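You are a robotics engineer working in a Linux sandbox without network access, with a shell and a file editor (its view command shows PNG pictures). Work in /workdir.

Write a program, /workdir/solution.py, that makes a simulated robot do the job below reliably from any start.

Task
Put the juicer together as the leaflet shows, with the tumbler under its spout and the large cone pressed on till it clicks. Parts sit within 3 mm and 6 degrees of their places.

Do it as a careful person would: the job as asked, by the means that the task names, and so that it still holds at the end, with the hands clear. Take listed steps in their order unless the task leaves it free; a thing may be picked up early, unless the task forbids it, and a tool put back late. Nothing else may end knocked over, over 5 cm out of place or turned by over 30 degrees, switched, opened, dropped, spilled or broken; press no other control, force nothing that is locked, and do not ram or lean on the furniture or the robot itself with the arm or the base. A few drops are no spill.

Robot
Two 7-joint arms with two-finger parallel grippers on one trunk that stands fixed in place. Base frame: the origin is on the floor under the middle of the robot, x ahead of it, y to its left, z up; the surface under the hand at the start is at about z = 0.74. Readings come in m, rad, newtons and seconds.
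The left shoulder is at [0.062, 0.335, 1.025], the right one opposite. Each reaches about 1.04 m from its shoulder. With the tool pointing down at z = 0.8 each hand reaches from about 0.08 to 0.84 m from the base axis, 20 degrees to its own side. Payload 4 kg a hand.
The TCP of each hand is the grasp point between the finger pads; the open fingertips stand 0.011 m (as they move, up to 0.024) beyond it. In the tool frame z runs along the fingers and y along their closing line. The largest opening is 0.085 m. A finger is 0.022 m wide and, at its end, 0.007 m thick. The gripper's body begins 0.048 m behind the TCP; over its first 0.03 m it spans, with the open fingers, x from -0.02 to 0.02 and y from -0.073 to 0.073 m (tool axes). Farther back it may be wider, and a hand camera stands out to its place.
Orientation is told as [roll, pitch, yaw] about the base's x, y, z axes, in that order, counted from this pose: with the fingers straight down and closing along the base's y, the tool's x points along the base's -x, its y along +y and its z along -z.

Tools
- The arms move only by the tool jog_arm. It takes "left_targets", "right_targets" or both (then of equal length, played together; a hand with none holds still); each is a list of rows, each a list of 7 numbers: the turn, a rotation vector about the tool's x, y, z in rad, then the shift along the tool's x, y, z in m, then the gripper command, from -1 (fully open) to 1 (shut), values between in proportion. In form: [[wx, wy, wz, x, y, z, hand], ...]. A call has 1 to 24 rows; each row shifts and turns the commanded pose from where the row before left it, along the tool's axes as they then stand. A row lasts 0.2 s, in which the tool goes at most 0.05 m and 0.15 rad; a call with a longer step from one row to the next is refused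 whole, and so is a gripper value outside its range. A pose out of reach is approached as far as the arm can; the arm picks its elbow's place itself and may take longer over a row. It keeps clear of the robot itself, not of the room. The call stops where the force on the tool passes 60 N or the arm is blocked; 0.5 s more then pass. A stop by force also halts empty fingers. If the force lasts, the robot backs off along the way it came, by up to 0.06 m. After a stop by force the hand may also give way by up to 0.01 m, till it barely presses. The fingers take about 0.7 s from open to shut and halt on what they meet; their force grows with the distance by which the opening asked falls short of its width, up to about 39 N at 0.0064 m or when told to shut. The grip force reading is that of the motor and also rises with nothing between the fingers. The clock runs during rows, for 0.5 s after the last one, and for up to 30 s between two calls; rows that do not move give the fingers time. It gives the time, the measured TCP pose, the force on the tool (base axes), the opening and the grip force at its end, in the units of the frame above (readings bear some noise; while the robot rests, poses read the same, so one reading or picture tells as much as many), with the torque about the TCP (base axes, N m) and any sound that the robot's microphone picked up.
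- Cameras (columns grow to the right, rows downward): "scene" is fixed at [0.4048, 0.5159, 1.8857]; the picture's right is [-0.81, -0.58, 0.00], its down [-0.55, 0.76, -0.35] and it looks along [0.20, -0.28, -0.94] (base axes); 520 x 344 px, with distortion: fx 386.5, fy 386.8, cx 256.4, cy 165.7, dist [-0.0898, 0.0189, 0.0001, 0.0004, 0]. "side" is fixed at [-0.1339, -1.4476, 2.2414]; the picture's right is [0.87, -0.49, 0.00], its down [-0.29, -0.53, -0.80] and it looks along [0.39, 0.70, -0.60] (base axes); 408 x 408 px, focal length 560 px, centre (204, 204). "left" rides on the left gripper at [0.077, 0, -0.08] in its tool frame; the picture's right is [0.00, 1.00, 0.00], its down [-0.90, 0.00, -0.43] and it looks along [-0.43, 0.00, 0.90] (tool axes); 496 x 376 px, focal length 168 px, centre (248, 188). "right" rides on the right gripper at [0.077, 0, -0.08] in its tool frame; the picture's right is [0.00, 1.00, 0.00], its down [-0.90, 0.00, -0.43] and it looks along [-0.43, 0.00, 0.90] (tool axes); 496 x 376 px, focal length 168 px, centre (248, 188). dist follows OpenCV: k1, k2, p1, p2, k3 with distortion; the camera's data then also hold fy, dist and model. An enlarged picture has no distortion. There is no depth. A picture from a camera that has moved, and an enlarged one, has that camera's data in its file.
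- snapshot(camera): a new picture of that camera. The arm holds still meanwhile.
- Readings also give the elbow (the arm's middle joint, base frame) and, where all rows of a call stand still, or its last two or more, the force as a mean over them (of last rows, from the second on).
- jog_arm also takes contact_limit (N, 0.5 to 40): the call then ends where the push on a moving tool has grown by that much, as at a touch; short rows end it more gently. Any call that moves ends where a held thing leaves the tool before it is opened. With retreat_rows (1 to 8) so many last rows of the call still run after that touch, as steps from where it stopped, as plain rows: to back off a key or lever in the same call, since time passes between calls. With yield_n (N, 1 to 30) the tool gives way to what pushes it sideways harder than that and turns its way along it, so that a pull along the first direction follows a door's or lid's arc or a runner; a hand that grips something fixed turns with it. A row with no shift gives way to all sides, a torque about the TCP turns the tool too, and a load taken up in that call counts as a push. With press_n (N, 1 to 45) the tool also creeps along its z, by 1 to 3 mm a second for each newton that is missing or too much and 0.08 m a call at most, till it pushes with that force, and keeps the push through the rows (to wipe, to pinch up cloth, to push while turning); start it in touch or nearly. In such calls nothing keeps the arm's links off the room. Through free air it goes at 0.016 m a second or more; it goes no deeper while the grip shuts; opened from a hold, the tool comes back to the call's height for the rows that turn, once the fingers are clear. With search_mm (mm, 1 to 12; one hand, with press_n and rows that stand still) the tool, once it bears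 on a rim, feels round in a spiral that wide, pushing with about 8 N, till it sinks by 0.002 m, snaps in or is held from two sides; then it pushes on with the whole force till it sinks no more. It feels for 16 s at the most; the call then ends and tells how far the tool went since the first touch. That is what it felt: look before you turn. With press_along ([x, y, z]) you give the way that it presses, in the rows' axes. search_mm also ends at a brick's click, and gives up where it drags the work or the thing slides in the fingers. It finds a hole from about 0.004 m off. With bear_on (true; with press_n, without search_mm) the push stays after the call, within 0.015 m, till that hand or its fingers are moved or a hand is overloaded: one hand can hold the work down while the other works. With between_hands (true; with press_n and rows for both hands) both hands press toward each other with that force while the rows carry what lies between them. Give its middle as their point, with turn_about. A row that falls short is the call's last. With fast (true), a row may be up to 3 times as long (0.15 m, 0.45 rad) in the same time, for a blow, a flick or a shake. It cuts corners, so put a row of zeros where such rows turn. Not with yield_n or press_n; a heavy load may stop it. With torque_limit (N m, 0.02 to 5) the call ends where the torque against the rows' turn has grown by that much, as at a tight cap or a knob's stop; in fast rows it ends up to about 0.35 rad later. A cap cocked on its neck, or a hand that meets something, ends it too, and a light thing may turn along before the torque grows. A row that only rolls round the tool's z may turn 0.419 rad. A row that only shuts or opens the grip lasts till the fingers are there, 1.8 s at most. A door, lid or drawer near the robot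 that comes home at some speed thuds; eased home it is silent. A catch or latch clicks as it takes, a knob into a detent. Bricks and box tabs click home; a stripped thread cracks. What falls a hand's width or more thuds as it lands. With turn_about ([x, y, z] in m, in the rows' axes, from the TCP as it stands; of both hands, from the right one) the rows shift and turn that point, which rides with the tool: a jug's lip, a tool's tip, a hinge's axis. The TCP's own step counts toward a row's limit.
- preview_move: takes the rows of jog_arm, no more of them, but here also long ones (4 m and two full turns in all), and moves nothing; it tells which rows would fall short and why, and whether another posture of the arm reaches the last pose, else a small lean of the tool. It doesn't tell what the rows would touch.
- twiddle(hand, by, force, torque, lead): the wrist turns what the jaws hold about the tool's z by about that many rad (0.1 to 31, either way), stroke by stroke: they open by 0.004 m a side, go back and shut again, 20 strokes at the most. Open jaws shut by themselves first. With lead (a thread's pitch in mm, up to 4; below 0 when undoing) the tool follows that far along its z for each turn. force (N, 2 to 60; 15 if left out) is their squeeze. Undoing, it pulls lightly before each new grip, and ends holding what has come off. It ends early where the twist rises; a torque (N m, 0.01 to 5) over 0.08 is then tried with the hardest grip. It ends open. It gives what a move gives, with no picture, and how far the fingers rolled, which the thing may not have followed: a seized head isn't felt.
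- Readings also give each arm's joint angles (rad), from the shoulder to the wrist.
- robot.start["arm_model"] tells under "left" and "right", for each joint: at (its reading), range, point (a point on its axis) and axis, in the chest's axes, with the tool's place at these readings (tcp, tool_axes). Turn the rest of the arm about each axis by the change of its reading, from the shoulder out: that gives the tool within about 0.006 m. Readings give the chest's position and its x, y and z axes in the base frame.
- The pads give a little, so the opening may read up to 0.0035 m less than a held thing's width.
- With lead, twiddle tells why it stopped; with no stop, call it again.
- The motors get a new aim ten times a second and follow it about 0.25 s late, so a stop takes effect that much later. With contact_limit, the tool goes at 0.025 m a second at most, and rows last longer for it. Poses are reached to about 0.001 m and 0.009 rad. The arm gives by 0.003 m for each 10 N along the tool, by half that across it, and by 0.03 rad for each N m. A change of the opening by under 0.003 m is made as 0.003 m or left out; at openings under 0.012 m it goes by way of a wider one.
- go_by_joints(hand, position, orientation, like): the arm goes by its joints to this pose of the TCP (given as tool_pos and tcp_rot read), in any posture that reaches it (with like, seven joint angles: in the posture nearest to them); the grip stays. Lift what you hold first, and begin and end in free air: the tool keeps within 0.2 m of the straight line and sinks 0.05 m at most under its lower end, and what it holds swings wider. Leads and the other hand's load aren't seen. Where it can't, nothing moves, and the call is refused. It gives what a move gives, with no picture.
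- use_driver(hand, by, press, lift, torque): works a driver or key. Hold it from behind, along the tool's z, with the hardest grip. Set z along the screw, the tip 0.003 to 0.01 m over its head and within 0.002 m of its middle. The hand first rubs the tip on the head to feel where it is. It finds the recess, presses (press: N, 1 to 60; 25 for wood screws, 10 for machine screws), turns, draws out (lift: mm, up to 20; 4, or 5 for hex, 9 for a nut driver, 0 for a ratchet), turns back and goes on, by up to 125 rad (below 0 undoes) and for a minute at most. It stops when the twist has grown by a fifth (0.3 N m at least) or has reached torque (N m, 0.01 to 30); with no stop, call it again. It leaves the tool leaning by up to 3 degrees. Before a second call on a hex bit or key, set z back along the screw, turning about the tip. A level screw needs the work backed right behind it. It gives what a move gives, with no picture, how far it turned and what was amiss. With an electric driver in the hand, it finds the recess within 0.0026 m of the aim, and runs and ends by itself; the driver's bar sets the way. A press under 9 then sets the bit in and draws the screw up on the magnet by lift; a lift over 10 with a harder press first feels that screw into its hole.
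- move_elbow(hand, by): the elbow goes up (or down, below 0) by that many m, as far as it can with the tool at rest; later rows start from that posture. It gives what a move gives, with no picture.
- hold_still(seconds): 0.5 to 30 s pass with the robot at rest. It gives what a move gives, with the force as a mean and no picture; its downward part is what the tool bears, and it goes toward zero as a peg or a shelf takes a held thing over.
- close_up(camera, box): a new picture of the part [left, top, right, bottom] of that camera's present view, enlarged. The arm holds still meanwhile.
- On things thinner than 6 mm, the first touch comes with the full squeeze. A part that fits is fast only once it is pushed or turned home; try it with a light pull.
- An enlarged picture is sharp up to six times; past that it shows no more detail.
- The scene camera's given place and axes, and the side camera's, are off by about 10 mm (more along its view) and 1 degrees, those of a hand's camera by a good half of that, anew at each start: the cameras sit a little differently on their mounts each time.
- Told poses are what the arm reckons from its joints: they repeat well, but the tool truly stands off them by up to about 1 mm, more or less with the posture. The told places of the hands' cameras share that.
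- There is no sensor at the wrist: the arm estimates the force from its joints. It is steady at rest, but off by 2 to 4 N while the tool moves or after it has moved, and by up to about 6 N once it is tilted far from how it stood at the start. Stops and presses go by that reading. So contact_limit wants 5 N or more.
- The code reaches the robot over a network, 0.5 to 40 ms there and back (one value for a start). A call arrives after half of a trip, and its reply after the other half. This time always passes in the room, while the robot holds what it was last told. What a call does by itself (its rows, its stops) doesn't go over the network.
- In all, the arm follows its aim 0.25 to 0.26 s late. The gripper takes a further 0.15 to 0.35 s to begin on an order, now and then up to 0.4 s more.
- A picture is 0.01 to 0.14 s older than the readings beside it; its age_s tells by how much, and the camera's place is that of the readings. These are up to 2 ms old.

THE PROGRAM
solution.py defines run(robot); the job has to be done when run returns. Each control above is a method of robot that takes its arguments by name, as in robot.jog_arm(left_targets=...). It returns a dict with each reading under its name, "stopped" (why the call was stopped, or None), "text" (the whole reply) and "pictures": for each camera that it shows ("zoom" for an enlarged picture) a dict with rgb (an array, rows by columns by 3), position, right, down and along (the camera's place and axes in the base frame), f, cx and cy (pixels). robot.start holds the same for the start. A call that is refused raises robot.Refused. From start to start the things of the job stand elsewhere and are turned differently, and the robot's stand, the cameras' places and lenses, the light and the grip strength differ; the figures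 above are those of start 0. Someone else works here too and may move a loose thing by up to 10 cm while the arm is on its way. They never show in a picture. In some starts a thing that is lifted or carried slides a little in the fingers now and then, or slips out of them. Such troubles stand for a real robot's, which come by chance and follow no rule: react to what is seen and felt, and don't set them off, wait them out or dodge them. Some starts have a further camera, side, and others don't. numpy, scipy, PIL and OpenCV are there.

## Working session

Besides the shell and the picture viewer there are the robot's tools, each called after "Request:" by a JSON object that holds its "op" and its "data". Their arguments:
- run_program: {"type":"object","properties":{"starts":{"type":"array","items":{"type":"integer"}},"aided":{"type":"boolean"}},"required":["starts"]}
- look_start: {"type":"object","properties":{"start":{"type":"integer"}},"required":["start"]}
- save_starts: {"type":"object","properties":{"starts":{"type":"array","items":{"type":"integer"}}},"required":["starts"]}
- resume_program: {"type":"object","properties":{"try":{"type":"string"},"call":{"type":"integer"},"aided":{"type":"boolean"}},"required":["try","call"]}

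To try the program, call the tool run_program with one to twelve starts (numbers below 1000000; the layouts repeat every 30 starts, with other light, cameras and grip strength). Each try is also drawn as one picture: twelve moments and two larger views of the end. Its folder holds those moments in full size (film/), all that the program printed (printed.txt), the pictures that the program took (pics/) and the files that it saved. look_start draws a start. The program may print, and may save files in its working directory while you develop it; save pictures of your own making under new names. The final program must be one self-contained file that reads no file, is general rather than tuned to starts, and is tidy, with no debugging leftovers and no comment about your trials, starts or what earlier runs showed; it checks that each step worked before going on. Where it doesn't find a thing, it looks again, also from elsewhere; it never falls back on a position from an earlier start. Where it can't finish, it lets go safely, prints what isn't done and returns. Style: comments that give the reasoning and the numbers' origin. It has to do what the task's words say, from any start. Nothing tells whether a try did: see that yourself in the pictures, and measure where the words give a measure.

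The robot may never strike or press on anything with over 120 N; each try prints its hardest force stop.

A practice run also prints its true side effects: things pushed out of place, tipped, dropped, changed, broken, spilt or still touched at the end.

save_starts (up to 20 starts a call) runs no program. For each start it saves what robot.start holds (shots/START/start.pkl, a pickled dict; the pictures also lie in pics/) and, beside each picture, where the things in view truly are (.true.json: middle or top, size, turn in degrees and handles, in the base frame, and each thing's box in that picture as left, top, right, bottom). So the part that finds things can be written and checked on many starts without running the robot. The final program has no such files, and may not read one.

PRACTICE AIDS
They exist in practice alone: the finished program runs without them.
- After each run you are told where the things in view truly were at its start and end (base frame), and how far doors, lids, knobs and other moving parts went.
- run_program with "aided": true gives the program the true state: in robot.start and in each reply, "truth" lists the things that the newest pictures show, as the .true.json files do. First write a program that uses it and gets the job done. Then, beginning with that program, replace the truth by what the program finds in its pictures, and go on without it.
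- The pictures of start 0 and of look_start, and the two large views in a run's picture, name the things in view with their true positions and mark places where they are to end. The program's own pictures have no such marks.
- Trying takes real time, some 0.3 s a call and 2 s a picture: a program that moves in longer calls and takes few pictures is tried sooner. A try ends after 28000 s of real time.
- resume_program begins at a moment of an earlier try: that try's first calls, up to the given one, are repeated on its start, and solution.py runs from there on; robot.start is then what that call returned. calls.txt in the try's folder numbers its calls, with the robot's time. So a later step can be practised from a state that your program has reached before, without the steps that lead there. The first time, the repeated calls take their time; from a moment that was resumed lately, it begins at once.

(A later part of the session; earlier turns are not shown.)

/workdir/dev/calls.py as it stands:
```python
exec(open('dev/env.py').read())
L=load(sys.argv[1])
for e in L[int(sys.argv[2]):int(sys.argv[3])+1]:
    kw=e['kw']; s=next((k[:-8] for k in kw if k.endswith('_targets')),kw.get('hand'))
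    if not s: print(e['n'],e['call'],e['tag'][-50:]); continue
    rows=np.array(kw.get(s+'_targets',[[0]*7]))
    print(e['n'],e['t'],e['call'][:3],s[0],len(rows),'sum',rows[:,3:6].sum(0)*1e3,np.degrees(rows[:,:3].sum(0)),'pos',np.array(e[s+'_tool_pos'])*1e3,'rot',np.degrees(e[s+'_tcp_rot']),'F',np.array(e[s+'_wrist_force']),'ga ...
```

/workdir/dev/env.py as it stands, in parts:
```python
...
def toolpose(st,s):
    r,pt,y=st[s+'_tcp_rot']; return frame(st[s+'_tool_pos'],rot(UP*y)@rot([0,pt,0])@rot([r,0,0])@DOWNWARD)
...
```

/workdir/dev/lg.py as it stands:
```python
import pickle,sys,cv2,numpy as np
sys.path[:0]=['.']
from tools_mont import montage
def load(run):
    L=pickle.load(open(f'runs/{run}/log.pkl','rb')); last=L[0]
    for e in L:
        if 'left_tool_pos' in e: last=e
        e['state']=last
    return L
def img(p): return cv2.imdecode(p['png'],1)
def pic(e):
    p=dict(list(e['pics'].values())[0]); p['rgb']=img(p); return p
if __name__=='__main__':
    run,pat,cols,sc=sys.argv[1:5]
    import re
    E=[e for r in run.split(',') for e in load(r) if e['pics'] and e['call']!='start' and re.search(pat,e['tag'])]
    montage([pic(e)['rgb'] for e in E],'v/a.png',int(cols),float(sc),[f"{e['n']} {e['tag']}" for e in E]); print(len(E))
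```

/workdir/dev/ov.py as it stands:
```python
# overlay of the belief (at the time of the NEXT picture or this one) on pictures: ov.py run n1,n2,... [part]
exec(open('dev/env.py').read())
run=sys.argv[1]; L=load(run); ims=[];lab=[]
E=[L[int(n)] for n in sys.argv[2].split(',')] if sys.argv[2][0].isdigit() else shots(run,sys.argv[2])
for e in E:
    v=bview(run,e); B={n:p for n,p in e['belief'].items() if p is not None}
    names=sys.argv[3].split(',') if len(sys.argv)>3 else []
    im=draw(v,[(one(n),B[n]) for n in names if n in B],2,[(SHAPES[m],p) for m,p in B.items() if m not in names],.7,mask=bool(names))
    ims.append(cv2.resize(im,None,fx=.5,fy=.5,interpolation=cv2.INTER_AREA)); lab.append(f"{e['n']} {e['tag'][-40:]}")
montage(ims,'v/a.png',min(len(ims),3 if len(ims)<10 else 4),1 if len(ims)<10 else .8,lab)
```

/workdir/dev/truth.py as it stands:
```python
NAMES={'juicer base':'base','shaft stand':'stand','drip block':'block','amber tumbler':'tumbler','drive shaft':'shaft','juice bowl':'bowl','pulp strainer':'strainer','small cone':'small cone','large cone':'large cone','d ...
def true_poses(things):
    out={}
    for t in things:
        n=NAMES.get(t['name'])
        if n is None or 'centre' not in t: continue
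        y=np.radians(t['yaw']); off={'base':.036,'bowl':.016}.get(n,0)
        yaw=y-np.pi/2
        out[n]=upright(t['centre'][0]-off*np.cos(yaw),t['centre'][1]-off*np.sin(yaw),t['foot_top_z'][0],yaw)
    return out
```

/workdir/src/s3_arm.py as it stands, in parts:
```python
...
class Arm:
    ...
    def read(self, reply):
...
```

Request:
{"op": "run_program", "data": {"starts": [0,4,8,9,10,11,12,13,14,15,16,17], "aided": true}}

```text
start 0: the program ran to its end; ended at 632 s after 396 calls; force stops 0; side effects: none; picture: runs/018_start0/film.png
truly, at the start (base frame, m): juicer base middle [0.512, 0.249, 0.8], turned -129.0 degrees; drip block middle [0.554, 0.512, 0.748], turned 106.0 degrees; amber tumbler middle [0.511, 0.037, 0.774], turned 72.0 degrees; drive shaft middle [0.703, -0.175, 0.777], turned -106.0 degrees; juice bowl middle [0.771, 0.332, 0.764], turned -113.0 degrees; pulp strainer middle [0.922, -0.063, 0.76], turned 162.0 degrees; small cone middle [0.734, 0.052, 0.764], turned -164.0 degrees; dust cover middle [0.761, 0.569, 0.78], turned 136.0 degrees; large cone middle [0.623, 0.053, 0.771], turned 48.0 degrees; shaft stand middle [0.703, -0.175, 0.749], turned -106.0 degrees
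truly, at the end (base frame, m): juicer base middle [0.512, 0.249, 0.8], turned -129.0 degrees; drip block middle [0.454, 0.296, 0.762], turned -129.0 degrees; amber tumbler middle [0.454, 0.295, 0.804], turned 96.0 degrees; drive shaft middle [0.54, 0.226, 0.878], turned -69.0 degrees; juice bowl middle [0.527, 0.235, 0.869], turned -128.0 degrees; pulp strainer middle [0.541, 0.226, 0.89], turned -149.0 degrees; small cone middle [0.541, 0.226, 0.9], turned -129.0 degrees; dust cover middle [0.541, 0.225, 0.936], turned 113.0 degrees; large cone middle [0.541, 0.226, 0.907], turned 66.0 degrees

start 4: the program ran to its end; ended at 520 s after 360 calls; force stops 0; side effects: none; picture: runs/018_start4/film.png
truly, at the start (base frame, m): juicer base middle [0.622, -0.004, 0.8], turned -93.0 degrees; drip block middle [0.429, 0.0, 0.748], turned -79.0 degrees; amber tumbler middle [0.602, -0.164, 0.774], turned -102.0 degrees; drive shaft middle [0.612, -0.325, 0.777], turned -94.0 degrees; juice bowl middle [0.692, 0.183, 0.764], turned -120.0 degrees; pulp strainer middle [0.744, -0.191, 0.76], turned -12.0 degrees; small cone middle [0.434, 0.227, 0.764], turned -104.0 degrees; dust cover middle [0.687, 0.392, 0.78], turned 24.0 degrees; large cone middle [0.44, -0.209, 0.771], turned -162.0 degrees; shaft stand middle [0.612, -0.325, 0.749], turned -94.0 degrees
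truly, at the end (base frame, m): juicer base middle [0.622, -0.004, 0.8], turned -93.0 degrees; drip block middle [0.548, 0.0, 0.762], turned 87.0 degrees; amber tumbler middle [0.548, 0.001, 0.804], turned -90.0 degrees; drive shaft middle [0.658, -0.006, 0.878], turned -92.0 degrees; juice bowl middle [0.642, -0.004, 0.869], turned -94.0 degrees; pulp strainer middle [0.657, -0.006, 0.89], turned -1.0 degrees; small cone middle [0.659, -0.006, 0.9], turned -152.0 degrees; dust cover middle [0.656, -0.007, 0.936], turned -25.0 degrees; large cone middle [0.659, -0.006, 0.907], turned -139.0 degrees; shaft stand middle [0.612, -0.325, 0.749], turned -94.0 degrees

start 8: the program ran to its end; ended at 561 s after 386 calls; force stops 0; side effects: none; picture: runs/018_start8/film.png
truly, at the start (base frame, m): juicer base middle [0.683, 0.139, 0.8], turned -88.0 degrees; drip block middle [0.433, 0.408, 0.748], turned 3.0 degrees; amber tumbler middle [0.536, -0.212, 0.774], turned 105.0 degrees; drive shaft middle [0.587, -0.027, 0.777], turned -88.0 degrees; juice bowl middle [0.701, 0.325, 0.764], turned -111.0 degrees; pulp strainer middle [0.786, -0.123, 0.76], turned 57.0 degrees; small cone middle [0.452, 0.164, 0.764], turned -18.0 degrees; dust cover middle [0.686, 0.549, 0.78], turned 173.0 degrees; large cone middle [0.73, -0.334, 0.771], turned 122.0 degrees; shaft stand middle [0.587, -0.027, 0.749], turned -88.0 degrees
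truly, at the end (base frame, m): juicer base middle [0.683, 0.139, 0.8], turned -88.0 degrees; drip block middle [0.608, 0.137, 0.762], turned -88.0 degrees; amber tumbler middle [0.608, 0.137, 0.804], turned 137.0 degrees; drive shaft middle [0.718, 0.141, 0.878], turned -88.0 degrees; juice bowl middle [0.703, 0.14, 0.869], turned -87.0 degrees; pulp strainer middle [0.718, 0.14, 0.89], turned 60.0 degrees; small cone middle [0.719, 0.141, 0.9], turned -89.0 degrees; dust cover middle [0.718, 0.139, 0.936], turned 145.0 degrees; large cone middle [0.719, 0.141, 0.907], turned -161.0 degrees

start 9: the program ran to its end; ended at 906 s after 622 calls; force stops 0; side effects: none; picture: runs/018_start9/film.png
truly, at the start (base frame, m): juicer base middle [0.609, 0.11, 0.8], turned -92.0 degrees; drip block middle [0.47, 0.245, 0.748], turned -57.0 degrees; amber tumbler middle [0.784, 0.133, 0.774], turned 26.0 degrees; drive shaft middle [0.63, -0.077, 0.777], turned -85.0 degrees; juice bowl middle [0.694, 0.297, 0.764], turned -114.0 degrees; pulp strainer middle [0.773, -0.132, 0.76], turned -82.0 degrees; small cone middle [0.442, 0.388, 0.764], turned 31.0 degrees; dust cover middle [0.631, 0.538, 0.78], turned -178.0 degrees; large cone middle [0.459, -0.145, 0.771], turned -73.0 degrees; shaft stand middle [0.63, -0.077, 0.749], turned -85.0 degrees
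truly, at the end (base frame, m): juicer base middle [0.609, 0.11, 0.8], turned -92.0 degrees; drip block middle [0.535, 0.112, 0.762], turned -92.0 degrees; amber tumbler middle [0.536, 0.112, 0.804], turned 54.0 degrees; drive shaft middle [0.645, 0.108, 0.878], turned -92.0 degrees; juice bowl middle [0.629, 0.109, 0.869], turned -92.0 degrees; pulp strainer middle [0.645, 0.109, 0.89], turned -53.0 degrees; small cone middle [0.646, 0.108, 0.9], turned 88.0 degrees; dust cover middle [0.631, 0.538, 0.78], turned -178.0 degrees; large cone middle [0.646, 0.108, 0.909], turned -48.0 degrees
large cone: it did not click; looking again
large cone: it did not click; looking again
large cone: it did not click; looking again
large cone: it did not click; looking again
large cone: it did not click; looking again
large cone: it did not click; looking again
large cone: it did not click; looking again
large cone: it did not click; looking again
large cone: it did not click; looking again
Stopped: the large cone could not be put in its place. Not in place: large cone, cover

start 10: the program ran to its end; ended at 474 s after 335 calls; force stops 0; side effects: none; picture: runs/018_start10/film.png
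truly, at the start (base frame, m): juicer base middle [0.64, 0.121, 0.8], turned -94.0 degrees; drip block middle [0.395, 0.303, 0.748], turned -81.0 degrees; amber tumbler middle [0.719, -0.303, 0.774], turned -108.0 degrees; drive shaft middle [0.409, 0.006, 0.777], turned -132.0 degrees; juice bowl middle [0.688, 0.324, 0.764], turned -111.0 degrees; pulp strainer middle [0.723, -0.124, 0.76], turned 29.0 degrees; small cone middle [0.427, 0.393, 0.764], turned 131.0 degrees; dust cover middle [0.687, 0.56, 0.78], turned -93.0 degrees; large cone middle [0.407, -0.18, 0.771], turned 158.0 degrees; shaft stand middle [0.409, 0.006, 0.749], turned -132.0 degrees
truly, at the end (base frame, m): juicer base middle [0.64, 0.121, 0.8], turned -94.0 degrees; drip block middle [0.566, 0.126, 0.762], turned -94.0 degrees; amber tumbler middle [0.565, 0.126, 0.804], turned -67.0 degrees; drive shaft middle [0.676, 0.119, 0.878], turned -92.0 degrees; juice bowl middle [0.66, 0.119, 0.869], turned -94.0 degrees; pulp strainer middle [0.677, 0.119, 0.89], turned 39.0 degrees; small cone middle [0.676, 0.119, 0.9], turned -151.0 degrees; dust cover middle [0.676, 0.119, 0.936], turned -126.0 degrees; large cone middle [0.676, 0.119, 0.907], turned -168.0 degrees

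start 11: the program ran to its end; ended at 481 s after 332 calls; force stops 0; side effects: none; picture: runs/018_start11/film.png
truly, at the start (base frame, m): juicer base middle [0.648, 0.09, 0.8], turned -89.0 degrees; drip block middle [0.466, 0.177, 0.748], turned 118.0 degrees; amber tumbler middle [0.365, 0.07, 0.774], turned -140.0 degrees; drive shaft middle [0.521, -0.15, 0.777], turned -110.0 degrees; juice bowl middle [0.7, 0.278, 0.764], turned -111.0 degrees; pulp strainer middle [0.7, -0.108, 0.76], turned -98.0 degrees; small cone middle [0.428, 0.371, 0.764], turned -82.0 degrees; dust cover middle [0.623, 0.561, 0.78], turned -73.0 degrees; large cone middle [0.486, -0.242, 0.771], turned -174.0 degrees; shaft stand middle [0.521, -0.15, 0.749], turned -110.0 degrees
truly, at the end (base frame, m): juicer base middle [0.648, 0.09, 0.8], turned -89.0 degrees; drip block middle [0.574, 0.088, 0.762], turned 91.0 degrees; amber tumbler middle [0.574, 0.089, 0.804], turned -124.0 degrees; drive shaft middle [0.684, 0.091, 0.878], turned -89.0 degrees; juice bowl middle [0.669, 0.091, 0.869], turned -90.0 degrees; pulp strainer middle [0.685, 0.091, 0.89], turned -82.0 degrees; small cone middle [0.684, 0.091, 0.9], turned 151.0 degrees; dust cover middle [0.684, 0.091, 0.936], turned -117.0 degrees; large cone middle [0.684, 0.091, 0.907], turned -149.0 degrees

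start 12: the program ran to its end; ended at 772 s after 455 calls; force stops 0; side effects: none; picture: runs/018_start12/film.png
truly, at the start (base frame, m): juicer base middle [0.469, 0.124, 0.8], turned -109.0 degrees; drip block middle [0.623, 0.391, 0.748], turned 121.0 degrees; amber tumbler middle [0.57, -0.111, 0.774], turned -89.0 degrees; drive shaft middle [0.563, -0.305, 0.777], turned -84.0 degrees; juice bowl middle [0.726, 0.172, 0.764], turned -118.0 degrees; pulp strainer middle [0.721, -0.292, 0.76], turned 145.0 degrees; small cone middle [0.533, 0.365, 0.764], turned -89.0 degrees; dust cover middle [0.766, 0.398, 0.78], turned -81.0 degrees; large cone middle [0.407, -0.349, 0.771], turned -154.0 degrees; shaft stand middle [0.563, -0.305, 0.749], turned -84.0 degrees
truly, at the end (base frame, m): juicer base middle [0.469, 0.124, 0.8], turned -109.0 degrees; drip block middle [0.4, 0.149, 0.762], turned 71.0 degrees; amber tumbler middle [0.399, 0.148, 0.804], turned -64.0 degrees; drive shaft middle [0.503, 0.113, 0.878], turned -49.0 degrees; juice bowl middle [0.488, 0.117, 0.869], turned -109.0 degrees; pulp strainer middle [0.504, 0.111, 0.89], turned -174.0 degrees; small cone middle [0.504, 0.113, 0.9], turned -109.0 degrees; dust cover middle [0.505, 0.111, 0.936], turned -116.0 degrees; large cone middle [0.504, 0.113, 0.907], turned -34.0 degrees; shaft stand middle [0.563, -0.305, 0.749], turned -84.0 degrees

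start 13: the program ran to its end; ended at 957 s after 653 calls; force stops 0; side effects: none; picture: runs/018_start13/film.png
truly, at the start (base frame, m): juicer base middle [0.623, -0.068, 0.8], turned -94.0 degrees; drip block middle [0.463, 0.247, 0.748], turned -83.0 degrees; amber tumbler middle [0.449, 0.02, 0.774], turned -10.0 degrees; drive shaft middle [0.526, -0.245, 0.777], turned -109.0 degrees; juice bowl middle [0.689, 0.124, 0.764], turned -113.0 degrees; pulp strainer middle [0.696, -0.294, 0.76], turned 49.0 degrees; small cone middle [0.552, 0.177, 0.764], turned -6.0 degrees; dust cover middle [0.73, 0.343, 0.78], turned -70.0 degrees; large cone middle [0.497, -0.405, 0.771], turned 33.0 degrees; shaft stand middle [0.526, -0.245, 0.749], turned -109.0 degrees
truly, at the end (base frame, m): juicer base middle [0.623, -0.068, 0.8], turned -94.0 degrees; drip block middle [0.55, -0.062, 0.762], turned -95.0 degrees; amber tumbler middle [0.549, -0.062, 0.804], turned -14.0 degrees; drive shaft middle [0.659, -0.071, 0.878], turned -94.0 degrees; juice bowl middle [0.644, -0.07, 0.869], turned -95.0 degrees; pulp strainer middle [0.659, -0.072, 0.89], turned 76.0 degrees; small cone middle [0.66, -0.071, 0.9], turned -34.0 degrees; dust cover middle [0.73, 0.343, 0.78], turned -70.0 degrees; large cone middle [0.66, -0.071, 0.909], turned 7.0 degrees; shaft stand middle [0.527, -0.244, 0.749], turned -109.0 degrees
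large cone: it did not click; looking again
large cone: it did not click; looking again
large cone: it did not click; looking again
large cone: it did not click; looking again
large cone: it did not click; looking again
large cone: it did not click; looking again
large cone: it did not click; looking again
large cone: it did not click; looking again
large cone: it did not click; looking again
Stopped: the large cone could not be put in its place. Not in place: large cone, cover

start 14: the program ran to its end; ended at 557 s after 265 calls; force stops 0; side effects: none; picture: runs/018_start14/film.png
truly, at the start (base frame, m): juicer base middle [0.672, 0.149, 0.8], turned -86.0 degrees; drip block middle [0.497, 0.303, 0.748], turned 48.0 degrees; amber tumbler middle [0.725, -0.22, 0.774], turned 167.0 degrees; drive shaft middle [0.473, -0.028, 0.777], turned -84.0 degrees; juice bowl middle [0.696, 0.358, 0.764], turned -112.0 degrees; pulp strainer middle [0.807, -0.063, 0.76], turned 180.0 degrees; small cone middle [0.533, 0.45, 0.764], turned 32.0 degrees; dust cover middle [0.664, 0.573, 0.78], turned 117.0 degrees; large cone middle [0.64, -0.014, 0.771], turned 146.0 degrees
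truly, at the end (base frame, m): juicer base middle [0.672, 0.149, 0.8], turned -86.0 degrees; drip block middle [0.599, 0.143, 0.762], turned -86.0 degrees; amber tumbler middle [0.598, 0.143, 0.804], turned -159.0 degrees; drive shaft middle [0.592, 0.059, 0.746], turned 79.0 degrees; juice bowl middle [0.696, 0.358, 0.764], turned -112.0 degrees; pulp strainer middle [0.807, -0.063, 0.76], turned 180.0 degrees; small cone middle [0.533, 0.45, 0.764], turned 32.0 degrees; dust cover middle [0.664, 0.573, 0.78], turned 117.0 degrees; large cone middle [0.611, -0.061, 0.771], turned 147.0 degrees
shaft: it slipped out of the fingers; looking again
shaft: it slipped out of the fingers; looking again
shaft: there is no room to take it; looking again
shaft: there is no room to take it; looking again
shaft: there is no room to take it; looking again
shaft: there is no room to take it; looking again
shaft: there is no room to take it; looking again
shaft: there is no room to take it; looking again
shaft: there is no room to take it; looking again
shaft: there is no room to take it; looking again
Stopped: the shaft could not be put in its place. Not in place: shaft, bowl, strainer, small cone, large cone, cover

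start 15: the program ran to its end; ended at 886 s after 618 calls; force stops 0; side effects: none; picture: runs/018_start15/film.png
truly, at the start (base frame, m): juicer base middle [0.642, 0.135, 0.8], turned -92.0 degrees; drip block middle [0.45, 0.097, 0.748], turned 152.0 degrees; amber tumbler middle [0.722, -0.265, 0.774], turned -81.0 degrees; drive shaft middle [0.607, -0.14, 0.777], turned -84.0 degrees; juice bowl middle [0.708, 0.33, 0.764], turned -119.0 degrees; pulp strainer middle [0.783, -0.076, 0.76], turned 5.0 degrees; small cone middle [0.551, 0.278, 0.764], turned -123.0 degrees; dust cover middle [0.733, 0.553, 0.78], turned 71.0 degrees; large cone middle [0.485, -0.03, 0.771], turned 119.0 degrees; shaft stand middle [0.607, -0.14, 0.749], turned -84.0 degrees
truly, at the end (base frame, m): juicer base middle [0.642, 0.135, 0.8], turned -92.0 degrees; drip block middle [0.568, 0.137, 0.762], turned -92.0 degrees; amber tumbler middle [0.569, 0.137, 0.804], turned -38.0 degrees; drive shaft middle [0.679, 0.134, 0.878], turned -92.0 degrees; juice bowl middle [0.662, 0.134, 0.869], turned -90.0 degrees; pulp strainer middle [0.68, 0.133, 0.89], turned 17.0 degrees; small cone middle [0.679, 0.134, 0.9], turned -152.0 degrees; dust cover middle [0.733, 0.553, 0.78], turned 71.0 degrees; large cone middle [0.679, 0.134, 0.909], turned 104.0 degrees
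large cone: it did not click; looking again
large cone: it did not click; looking again
large cone: it did not click; looking again
large cone: it did not click; looking again
large cone: it did not click; looking again
large cone: it did not click; looking again
large cone: it did not click; looking again
large cone: it did not click; looking again
large cone: it did not click; looking again
Stopped: the large cone could not be put in its place. Not in place: large cone, cover

start 16: the program ran to its end; ended at 875 s after 612 calls; force stops 0; side effects: none; picture: runs/018_start16/film.png
truly, at the start (base frame, m): juicer base middle [0.616, 0.01, 0.8], turned -88.0 degrees; drip block middle [0.413, 0.311, 0.748], turned -166.0 degrees; amber tumbler middle [0.478, 0.164, 0.774], turned 94.0 degrees; drive shaft middle [0.396, -0.174, 0.777], turned -113.0 degrees; juice bowl middle [0.682, 0.189, 0.764], turned -113.0 degrees; pulp strainer middle [0.737, -0.183, 0.76], turned 103.0 degrees; small cone middle [0.459, -0.024, 0.764], turned 179.0 degrees; dust cover middle [0.686, 0.424, 0.78], turned -158.0 degrees; large cone middle [0.583, -0.171, 0.771], turned 159.0 degrees; shaft stand middle [0.396, -0.174, 0.749], turned -113.0 degrees
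truly, at the end (base frame, m): juicer base middle [0.616, 0.01, 0.8], turned -88.0 degrees; drip block middle [0.542, 0.008, 0.762], turned 91.0 degrees; amber tumbler middle [0.542, 0.008, 0.804], turned 80.0 degrees; drive shaft middle [0.652, 0.011, 0.878], turned -88.0 degrees; juice bowl middle [0.637, 0.01, 0.869], turned -89.0 degrees; pulp strainer middle [0.653, 0.011, 0.89], turned 119.0 degrees; small cone middle [0.653, 0.011, 0.9], turned 152.0 degrees; dust cover middle [0.686, 0.424, 0.78], turned -158.0 degrees; large cone middle [0.653, 0.011, 0.909], turned 177.0 degrees
large cone: it did not click; looking again
large cone: it did not click; looking again
large cone: it did not click; looking again
large cone: it did not click; looking again
large cone: it did not click; looking again
large cone: it did not click; looking again
large cone: it did not click; looking again
large cone: it did not click; looking again
large cone: it did not click; looking again
Stopped: the large cone could not be put in its place. Not in place: large cone, cover

start 17: the program ran to its end; ended at 1019 s after 657 calls; force stops 0; side effects: none; picture: runs/018_start17/film.png
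truly, at the start (base frame, m): juicer base middle [0.654, -0.105, 0.8], turned -122.0 degrees; drip block middle [0.587, 0.108, 0.748], turned -33.0 degrees; amber tumbler middle [0.456, -0.033, 0.774], turned -121.0 degrees; drive shaft middle [0.51, -0.262, 0.777], turned -122.0 degrees; juice bowl middle [0.766, 0.131, 0.764], turned -121.0 degrees; pulp strainer middle [0.677, -0.42, 0.76], turned -41.0 degrees; small cone middle [0.71, 0.332, 0.764], turned -77.0 degrees; dust cover middle [0.587, 0.355, 0.78], turned 177.0 degrees; large cone middle [0.477, -0.389, 0.771], turned -120.0 degrees; shaft stand middle [0.51, -0.262, 0.749], turned -122.0 degrees
truly, at the end (base frame, m): juicer base middle [0.654, -0.105, 0.8], turned -122.0 degrees; drip block middle [0.591, -0.065, 0.762], turned -122.0 degrees; amber tumbler middle [0.591, -0.066, 0.804], turned -138.0 degrees; drive shaft middle [0.685, -0.124, 0.878], turned -122.0 degrees; juice bowl middle [0.671, -0.115, 0.869], turned -122.0 degrees; pulp strainer middle [0.685, -0.124, 0.89], turned -13.0 degrees; small cone middle [0.685, -0.124, 0.9], turned 178.0 degrees; dust cover middle [0.587, 0.355, 0.78], turned 177.0 degrees; large cone middle [0.685, -0.124, 0.909], turned -21.0 degrees; shaft stand middle [0.51, -0.262, 0.749], turned -122.0 degrees
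large cone: it did not click; looking again
large cone: it did not click; looking again
large cone: it did not click; looking again
large cone: it did not click; looking again
large cone: it did not click; looking again
large cone: it did not click; looking again
large cone: it did not click; looking again
large cone: it did not click; looking again
large cone: it did not click; looking again
Stopped: the large cone could not be put in its place. Not in place: large cone, cover
```

```bash
cd /workdir && cat > dev/clk.py <<'E'
exec(open('dev/env.py').read())
for run in sorted(os.path.basename(r) for p in sys.argv[1:] for r in glob.glob(f'runs/{p}*')):
    L=load(run); E=[e for e in L if 'click' in e['tag'] and e['call']=='jog_arm']
    if not E: continue
    E=[e for i,e in enumerate(E) if e['n']-E[0]['n']<=i+3]
    k=next(i for i,e in enumerate(E) if 'contact_limit' in e['kw']); s=next(x for x in E[k]['kw'] if 'targ' in x)[:-8]
    f0=np.array(E[k-1][s+'_wrist_force']); T=toolpose(E[k],s)
    print(run,s[0],'lean %.0f'%np.degrees(np.arccos(-T[2,2])),' '.join(f"{e[s+'_tool_pos'][2]*1e3-950:.1f}:{e[s+'_wrist_force'][2]-f0[2]:.0f}"+('*' if e.get('heard') else '') for e in E[k:-2]), 'lat',np.array(E[-3][s+'_wrist_force'])[:2], (toolpose(E[-3],s)-T)[:2,3]*1e3, E[-3][s+'_finger_gap'])
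E
python dev/clk.py 015 017 018
```

```text
015_start1 r lean 15 13.9:-1 13.8:1 13.7:4 13.9:6 13.8:8 13.8:11 13.6:13 13.5:15 12.3:28* lat [-4.0 -2.6] [2.3 0.0] 0.0
015_start3 l lean 10 14.2:-0 14.2:0 13.9:3 13.8:6 13.8:8 13.7:10 13.6:12 13.5:14 12.5:29* lat [-3.3  0.7] [ 1.4 -1.7] 0.0
015_start5 l lean 16 14.3:1 14.3:2 13.9:4 13.8:5 14.0:7 13.7:10 13.6:12 13.6:13 13.0:30 13.0:3* lat [-0.9  0.4] [3.1 0.1] 0.0
015_start6 l lean 21 14.5:2 14.4:2 14.1:5 14.0:6 13.9:8 13.6:10 13.4:12 13.3:15 12.0:27* lat [ 1.9 -0.6] [ 2.3 -0.7] 0.0
017_start1 r lean 15 14.1:0 14.0:3 13.9:5 13.4:7 13.3:8 13.2:11 13.4:13 13.4:14 11.8:29* lat [-3.2 -2.8] [1.0 0.5] 0.0
017_start7 l lean 10 13.1:3 12.7:5 12.6:7 12.5:10 12.4:12 12.6:14 12.5:16 12.3:18 11.2:35* lat [-1.0 -1.3] [-0.1 -0.3] 0.0
018_start0 l lean 1 13.2:0 13.5:2 13.5:6 13.4:10 13.3:13 13.3:16 12.9:18 12.9:22 13.3:1 12.9:24 13.4:1 12.8:27 13.4:1 12.8:33 13.4:2 11.9:34* 12.4:2 lat [-1.7 -0.5] [ 2.4 -1.0] 0.0
018_start10 l lean 11 13.4:8 13.6:3 13.5:4 13.2:6 13.1:8 13.3:12 12.9:14 12.8:16 13.6:1 12.7:18 13.6:1 12.8:20 13.9:1 11.8:22* 12.4:3 lat [0.8 1.5] [ 1.8 -1.3] 0.0
018_start11 l lean 10 13.7:6 13.9:2 13.8:4 13.7:5 13.4:9 13.3:10 13.2:12 13.2:14 13.9:-0 13.1:16 14.1:1 12.9:20 13.7:2 12.9:22 13.9:1 12.9:24 13.8:2 11.7:26* 12.6:3 lat [-1.1  0.9] [ 3.8 -2.0] 0.0
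018_start12 l lean 1 13.1:0 13.0:3 12.9:6 12.6:9 12.5:13 12.4:16 12.5:20 12.4:23 13.0:2 12.3:26 12.9:2 11.4:28* 12.0:1 lat [-1.0 -1.3] [0.7 0.0] 0.0
018_start13 r lean 10 13.8:1 13.4:3 13.2:6 13.2:8 13.1:10 13.1:13 13.1:14 13.1:16 13.5:3 13.0:18 13.5:3 12.9:22 13.4:3 12.9:22 13.4:1 12.9:26 13.4:1 12.6:28 13.6:4 lat [-0.1  1.9] [1.2 0.9] 0.0
018_start15 l lean 5 13.3:3 13.1:4 13.0:6 13.1:8 13.0:10 12.8:12 12.7:15 12.6:17 13.1:5 12.4:22 13.2:4 12.5:23 13.2:6 12.5:23 13.1:4 12.3:28 13.4:4 12.3:29 13.4:3 lat [-0.9  2.4] [ 3.4 -0.1] 0.0
018_start16 l lean 10 14.4:6 14.5:3 14.5:6 14.4:8 14.3:10 14.2:11 14.0:14 13.9:16 14.5:2 14.1:19 14.6:2 14.0:20 14.8:1 13.7:22 14.9:2 13.8:24 15.0:2 13.7:26 14.7:3 lat [-0.2 -1.2] [ 2.9 -3.0] 0.0
018_start17 r lean 10 14.5:2 14.4:4 14.2:6 14.1:8 14.1:10 14.1:13 14.0:15 14.0:17 14.3:3 14.0:19 14.4:2 13.9:20 14.4:2 13.8:24 14.5:4 13.7:26 14.4:3 13.6:28 14.3:3 lat [1.7 1.3] [ 2.2 -0.7] 0.0
018_start4 r lean 10 13.9:1 13.8:2 13.7:4 13.6:6 13.5:8 13.4:10 13.3:12 13.2:14 14.0:2 13.0:16 13.9:1 13.1:19 13.9:1 12.1:20* 12.7:2 lat [0.3 0.4] [ 1.3 -0.5] 0.0
018_start8 l lean 11 13.2:7 13.4:4 13.4:5 13.2:7 13.1:9 13.0:11 12.9:14 12.9:16 13.5:2 12.8:16 13.7:2 12.7:19 13.4:1 12.5:21 13.6:2 11.7:22* 12.4:2 lat [-0.4 -1.4] [3.9 0.1] 0.0
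018_start9 l lean 5 13.4:1 13.3:4 13.2:6 13.0:8 12.9:10 12.8:12 12.7:15 12.6:17 13.3:2 12.6:19 13.2:3 12.5:24 13.3:3 12.4:25 13.3:2 12.4:27 13.3:2 12.2:28 13.3:3 lat [-0.2  0.7] [ 2.5 -1.0] 0.0
```

```bash
cd /workdir && python dev/sum.py 018 12 | grep -v "click" | cut -c1-150; awk '/attend ======== shaft/,/END/' runs/018_start14/trace.txt | sed 's/   */ /g' | cut -c1-140 | head -60
```

```text
## 018_start0 396  631.9  END OK 1.7 real 1271 cpu 99
   82 check_hold1 tumbler 0.41 tilt 0.3/0 err [-0.6 1.3 -5.1]
   86 [tumbler] lower -4.6 F [0.1 1.2 1.5]
   167 [bowl] lower 4.9 F [-10.3 7.8 9.3] searched
   176 confirm1 bowl 0.51 tilt 0.0/5 err [ 1.0 1.4 -7.0] yaw 1.1
   179 [bowl] misfit 2.24 TRUE rel [ -2.7 0.3 104.0] yaw -13 tilt 5
## 018_start4 360  519.8  END OK 2.2 real 1133 cpu 81
   33 confirm1 block 0.79 tilt 0.0/0 err [6.3 1.7 0.0] yaw 0.4
   36 measure1 block 0.82 tilt 0.0/0 err [6.4 1.5 0.0] yaw 0.4
   43 measure1 block 0.74 tilt 0.0/0 err [6.0 1.2 0.0] yaw 0.4
   46 check_hold1 block 0.71 tilt 0.1/0 err [ 6.5 1.8 -0.3] yaw -0.6
## 018_start8 386  560.7  END OK 1.6 real 1238 cpu 94

## 018_start9 622  906.3  END ['large cone', 'cover'] 429.5 real 1882 cpu 
   619 [large cone] TROUBLE in attend the large cone could not be put in its place
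## 018_start10 335  473.9  END OK 1.2 real 1066 cpu 79

## 018_start11 332  481.4  END OK 1.1 real 1066 cpu 88

## 018_start12 455  771.7  END OK 2.3 real 1519 cpu 118
   35 [block] plan_relay left cost 0.1 lean -5 goal [420.0 450.0 740.0] tilt 0
   49 [block] set_down
   196 [bowl] lower 4.5 F [-14.2 9.2 10.0] searched
   205 confirm1 bowl 0.51 tilt 0.0/5 err [-0.0 1.3 -7.0] yaw 1.2
   207 [bowl] misfit 1.22 TRUE rel [ -2.3 -1.2 103.0] yaw 7 tilt 5
   230 [bowl] STOP stopped in row 3 (left hand): it sank and bears again, or is held from two sides; the commanded
   244 confirm1 strainer 0.02 tilt 0.0/0 err [ 29.5 -61.4 0.0]
   246 confirm2 strainer 0.01 tilt 0.0/0 err [ 34.7 -61.5 0.0]
   249 confirm3 strainer 0.00 tilt 0.0/0 err [ 20.6 -68.7 0.0]
   249 [strainer] look_round [ 721.4 -290.7 740.0] 0.2
   257 pick_out strainer True 0.77 z0 tilt 0.0/0 err [-0.6 0.1 0.0]
## 018_start13 653  957.2  END ['large cone', 'cover'] 419.6 real 1998 cpu 
   651 [large cone] TROUBLE in attend the large cone could not be put in its place
## 018_start14 265  557.3  END ['shaft', 'bowl', 'strainer', 'small cone', 
   123 [shaft] STOP stopped in row 7 (left hand): the held thing left the tool; the commanded pose is now the measu
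   123 [shaft] TROUBLE in seat it slipped out of the fingers
   128 [shaft] look_round [563.6 40.9 740.0] 0.2
   134 pick_out shaft True 0.58 z0 tilt 90.0/90 err [1.2 0.2 0.0] yaw -18.4
   149 pick_out large cone True 0.71 z0 tilt 0.0/0 err [ 0.5 -0.2 0.0]
   159 [shaft] HEARD thud
   159 [shaft] STOP stopped in row 6 (left hand): the held thing left the tool; the commanded pose is now the measu
   159 [shaft] TROUBLE in seat it slipped out of the fingers
   165 [shaft] look_round [604.2 38.4 740.0] 0.2
   171 pick_out shaft True 0.57 z0 tilt 90.0/90 err [0.7 0.2 0.0] yaw -29.7
   177 confirm2 shaft 0.45 tilt 92.5/90 err [ 1.8 0.4 -4.0] yaw -28.9
   181 [shaft] TROUBLE in plan_relay there is no room to take it
   ... 8 more
## 018_start15 618  886.5  END ['large cone', 'cover'] 422.9 real 1897 cpu 
   43 pick_out large cone True 0.53 z0 tilt 0.0/0 err [0.4 0.3 0.0]
   615 [large cone] TROUBLE in attend the large cone could not be put in its place
## 018_start16 612  874.8  END ['large cone', 'cover'] 414.1 real 1846 cpu 
   34 confirm1 block 0.83 tilt 0.0/0 err [3.3 2.0 0.0] yaw 0.6
   610 [large cone] TROUBLE in attend the large cone could not be put in its place
## 018_start17 657 1019.2  END ['large cone', 'cover'] 488.9 real 2016 cpu 
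   332 confirm2 large cone 0.37 tilt 0.0/0 err [0.7 0.7 0.0]
   545 confirm2 large cone 0.40 tilt 0.4/0 err [-0.6 0.7 1.1]
   586 confirm2 large cone 0.40 tilt 0.4/0 err [-0.3 0.7 1.1]
   ... 1 more
 101 164.2 attend ======== shaft
 101 164.2 examine shaft
 101 164.2 examine stand
 103 168.0 fit confirm1 stand 0.90 tilt 0.0/0 err [-0.5 -0.6 0.0] moved [-0.8 -0.2 0.0]
 105 169.7 fit confirm1 shaft 0.74 tilt 0.0/0 err [-0.1 -0.2 0.0] yaw 0.5 moved [0.4 0.4 0.0]
 105 169.7 misfit 49.27 
 105 169.7 examine base
 109 178.3 fit confirm1 base 0.79 tilt 0.0/0 err [ 0.4 -0.2 0.0] yaw 0.1 moved [ 0.6 -0.1 0.0]
 109 178.3 take left lean 10/10
 112 182.9 fit measure1 shaft 0.69 tilt 0.0/0 err [ 0.5 -0.2 0.0] yaw 0.5 moved [ 0.6 -0.0 0.0]
 119 188.1 fit measure1 shaft 0.82 tilt 0.0/0 err [ 0.2 -0.1 0.0] yaw 0.5 moved [-0.3 0.1 0.0]
 120 189.4 take gap 12.0
 122 191.1 fit check_hold1 shaft 0.69 tilt 0.1/0 err [0.6 0.3 0.1] yaw -0.5 moved [ 0.0 -0.1 0.0]
 122 191.1 seat 
 123 193.4 STOP stopped in row 7 (left hand): the held thing left the tool; the commanded pose is now the measured one
 123 193.4 TROUBLE in seat it slipped out of the fingers
 126 197.7 examine base
 128 199.2 fit confirm1 base 0.81 tilt 0.0/0 err [ 0.6 -0.3 0.0] yaw 0.2 moved [ 0.2 -0.0 0.0]
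 128 199.2 examine shaft
 128 199.2 look_round [563.6 40.9 740.0] 0.2
 134 208.6 pick_out shaft True 0.58 z0 tilt 90.0/90 err [1.2 0.2 0.0] yaw -18.4
 136 226.7 fit confirm1 shaft 0.66 tilt 90.0/90 err [-0.4 -0.4 0.0] yaw -18.5 moved [-1.5 -0.7 0.0]
 140 237.6 fit confirm2 shaft 0.64 tilt 90.6/90 err [ 0.3 -0.1 -2.1] yaw -18.3 moved [-0.8 -0.4 -1.7]
 144 250.1 fit confirm3 shaft 0.46 tilt 90.0/90 err [-0.5 0.3 0.0] yaw -18.4 moved [-1.7 0.0 0.0]
 144 250.1 misfit 26.66 
 144 250.1 take left lean -50/40
 148 261.6 fit measure1 shaft 0.69 tilt 90.0/90 err [-0.8 -0.4 0.0] yaw -18.4 moved [-0.3 -0.7 0.0]
 149 261.6 pick_out large cone True 0.71 z0 tilt 0.0/0 err [ 0.5 -0.2 0.0]
 155 267.4 fit measure1 shaft 0.77 tilt 90.0/90 err [-1.1 -0.4 0.0] yaw -18.4 moved [-0.3 0.0 0.0]
 156 268.9 take gap 13.6
 158 270.6 fit check_hold1 shaft 0.61 tilt 90.0/90 err [-0.3 -1.1 -0.4] yaw -25.5 moved [-0.2 -0.3 0.0]
 158 270.6 seat 
 159 272.7 HEARD thud
 159 272.7 STOP stopped in row 6 (left hand): the held thing left the tool; the commanded pose is now the measured one
 159 272.7 TROUBLE in seat it slipped out of the fingers
 162 277.0 examine base
 165 283.3 fit confirm1 base 0.80 tilt 0.0/0 err [ 0.7 -0.3 0.0] yaw 0.1 moved [ 0.1 -0.1 0.0]
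 165 283.3 examine shaft
 165 283.3 look_round [604.2 38.4 740.0] 0.2
 171 292.3 pick_out shaft True 0.57 z0 tilt 90.0/90 err [0.7 0.2 0.0] yaw -29.7
 173 310.1 fit confirm1 shaft 0.73 tilt 90.0/90 err [1.2 0.6 0.0] yaw -29.7 moved [0.5 0.4 0.0]
 177 320.1 fit confirm2 shaft 0.45 tilt 92.5/90 err [ 1.8 0.4 -4.0] yaw -28.9 moved [ 1.1 0.4 -2.6]
 181 332.1 fit confirm3 shaft 0.48 tilt 90.0/90 err [-0.2 0.1 0.0] yaw -29.7 moved [-0.9 -0.1 0.0]
 181 332.1 misfit 21.58 
 181 332.1 TROUBLE in plan_relay there is no room to take it
 181 332.1 examine base
 184 344.4 fit confirm1 base 0.78 tilt 0.0/0 err [-0.3 -0.2 0.0] yaw 0.1 moved [-1.0 0.2 0.0]
 184 344.4 examine shaft
 186 346.5 fit confirm1 shaft 0.66 tilt 90.0/90 err [-0.2 -0.1 0.0] yaw -29.9 moved [-0.0 -0.4 0.0]
 188 349.7 fit confirm2 shaft 0.68 tilt 90.0/90 err [-0.1 -0.1 0.0] yaw -29.9 moved [ 0.1 -0.4 0.0]
 192 362.4 fit confirm3 shaft 0.71 tilt 90.0/90 err [-0.1 -0.1 0.0] yaw -29.9 moved [ 0.1 -0.3 0.0]
 192 362.4 misfit 21.52 
 192 362.4 TROUBLE in plan_relay there is no room to take it
 192 362.4 examine base
 195 375.3 fit confirm1 base 0.79 tilt 0.0/0 err [-0.2 -0.2 0.0] yaw 0.1 moved [ 0.1 -0.0 0.0]
 195 375.3 examine shaft
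 197 377.6 fit confirm1 shaft 0.67 tilt 90.0/90 err [ 0.3 -0.1 0.0] yaw -29.8 moved [ 0.3 -0.0 0.0]
 199 380.7 fit confirm2 shaft 0.69 tilt 90.0/90 err [ 0.1 -0.1 0.0] yaw -29.8 moved [0.2 0.1 0.0]
 203 392.6 fit confirm3 shaft 0.65 tilt 90.0/90 err [-0.1 0.0 0.0] yaw -29.8 moved [0.0 0.2 0.0]
 203 392.6 misfit 21.51 
```

```bash
cd /workdir && python dev/calls.py 018_start14 153 160 | cut -c1-230; python dev/ov.py 018_start14 148,155,158,173,177,184 shaft
```

```text
153 265.7 jog l 1 sum [-0.4 -0.6  0.4] [ 0.1 -0.1 -0.1] pos [546.5   3.3 780.7] rot [   0.1   39.6 -161.4] F [ 0.4 -2.1 -2.8] gap 0.034 {}   
154 267.4 jog l 6 sum [ 0.0  0.0 20.0] [-0.0 -0.0  0.0] pos [558.8   7.3 765.7] rot [   0.0   39.6 -161.4] F [ 1.4 -2.2 -1.1] gap 0.034 {'contact_limit': 10}   
155 close_up /attend:shaft/take:shaft/measure:shaft
156 268.9 jog l 1 sum [0.0 0.0 0.0] [0.0 0.0 0.0] pos [558.6   7.2 765.9] rot [   0.0   39.6 -161.4] F [ 1.3 -2.0 -1.2] gap 0.0136 {}   
157 270.6 jog l 6 sum [ 19.3   0.0 -23.0] [0.0 0.0 0.0] pos [558.7   7.4 795.5] rot [   0.0   39.6 -161.5] F [ 0.1 -2.4 -2.9] gap 0.0136 {}   
158 close_up /attend:shaft/check_hold:shaft
159 272.7 jog l 24 sum [  -1.9 -175.6   20.8] [  7.7  -7.0 158.7] pos [583.8  32.4 795.0] rot [-26.9  32.8 159.1] F [ 1.5 -3.1 -2.6] gap 0.0 {} stopped in row 6 (left hand): the held thing left the tool; the comman thud 
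160 273.8 jog l 1 sum [0.0 0.0 0.0] [0.0 0.0 0.0] pos [584.2  32.6 795.2] rot [-27.0  32.9 159.2] F [ 1.4 -2.5 -2.6] gap 0.0189 {}   
```

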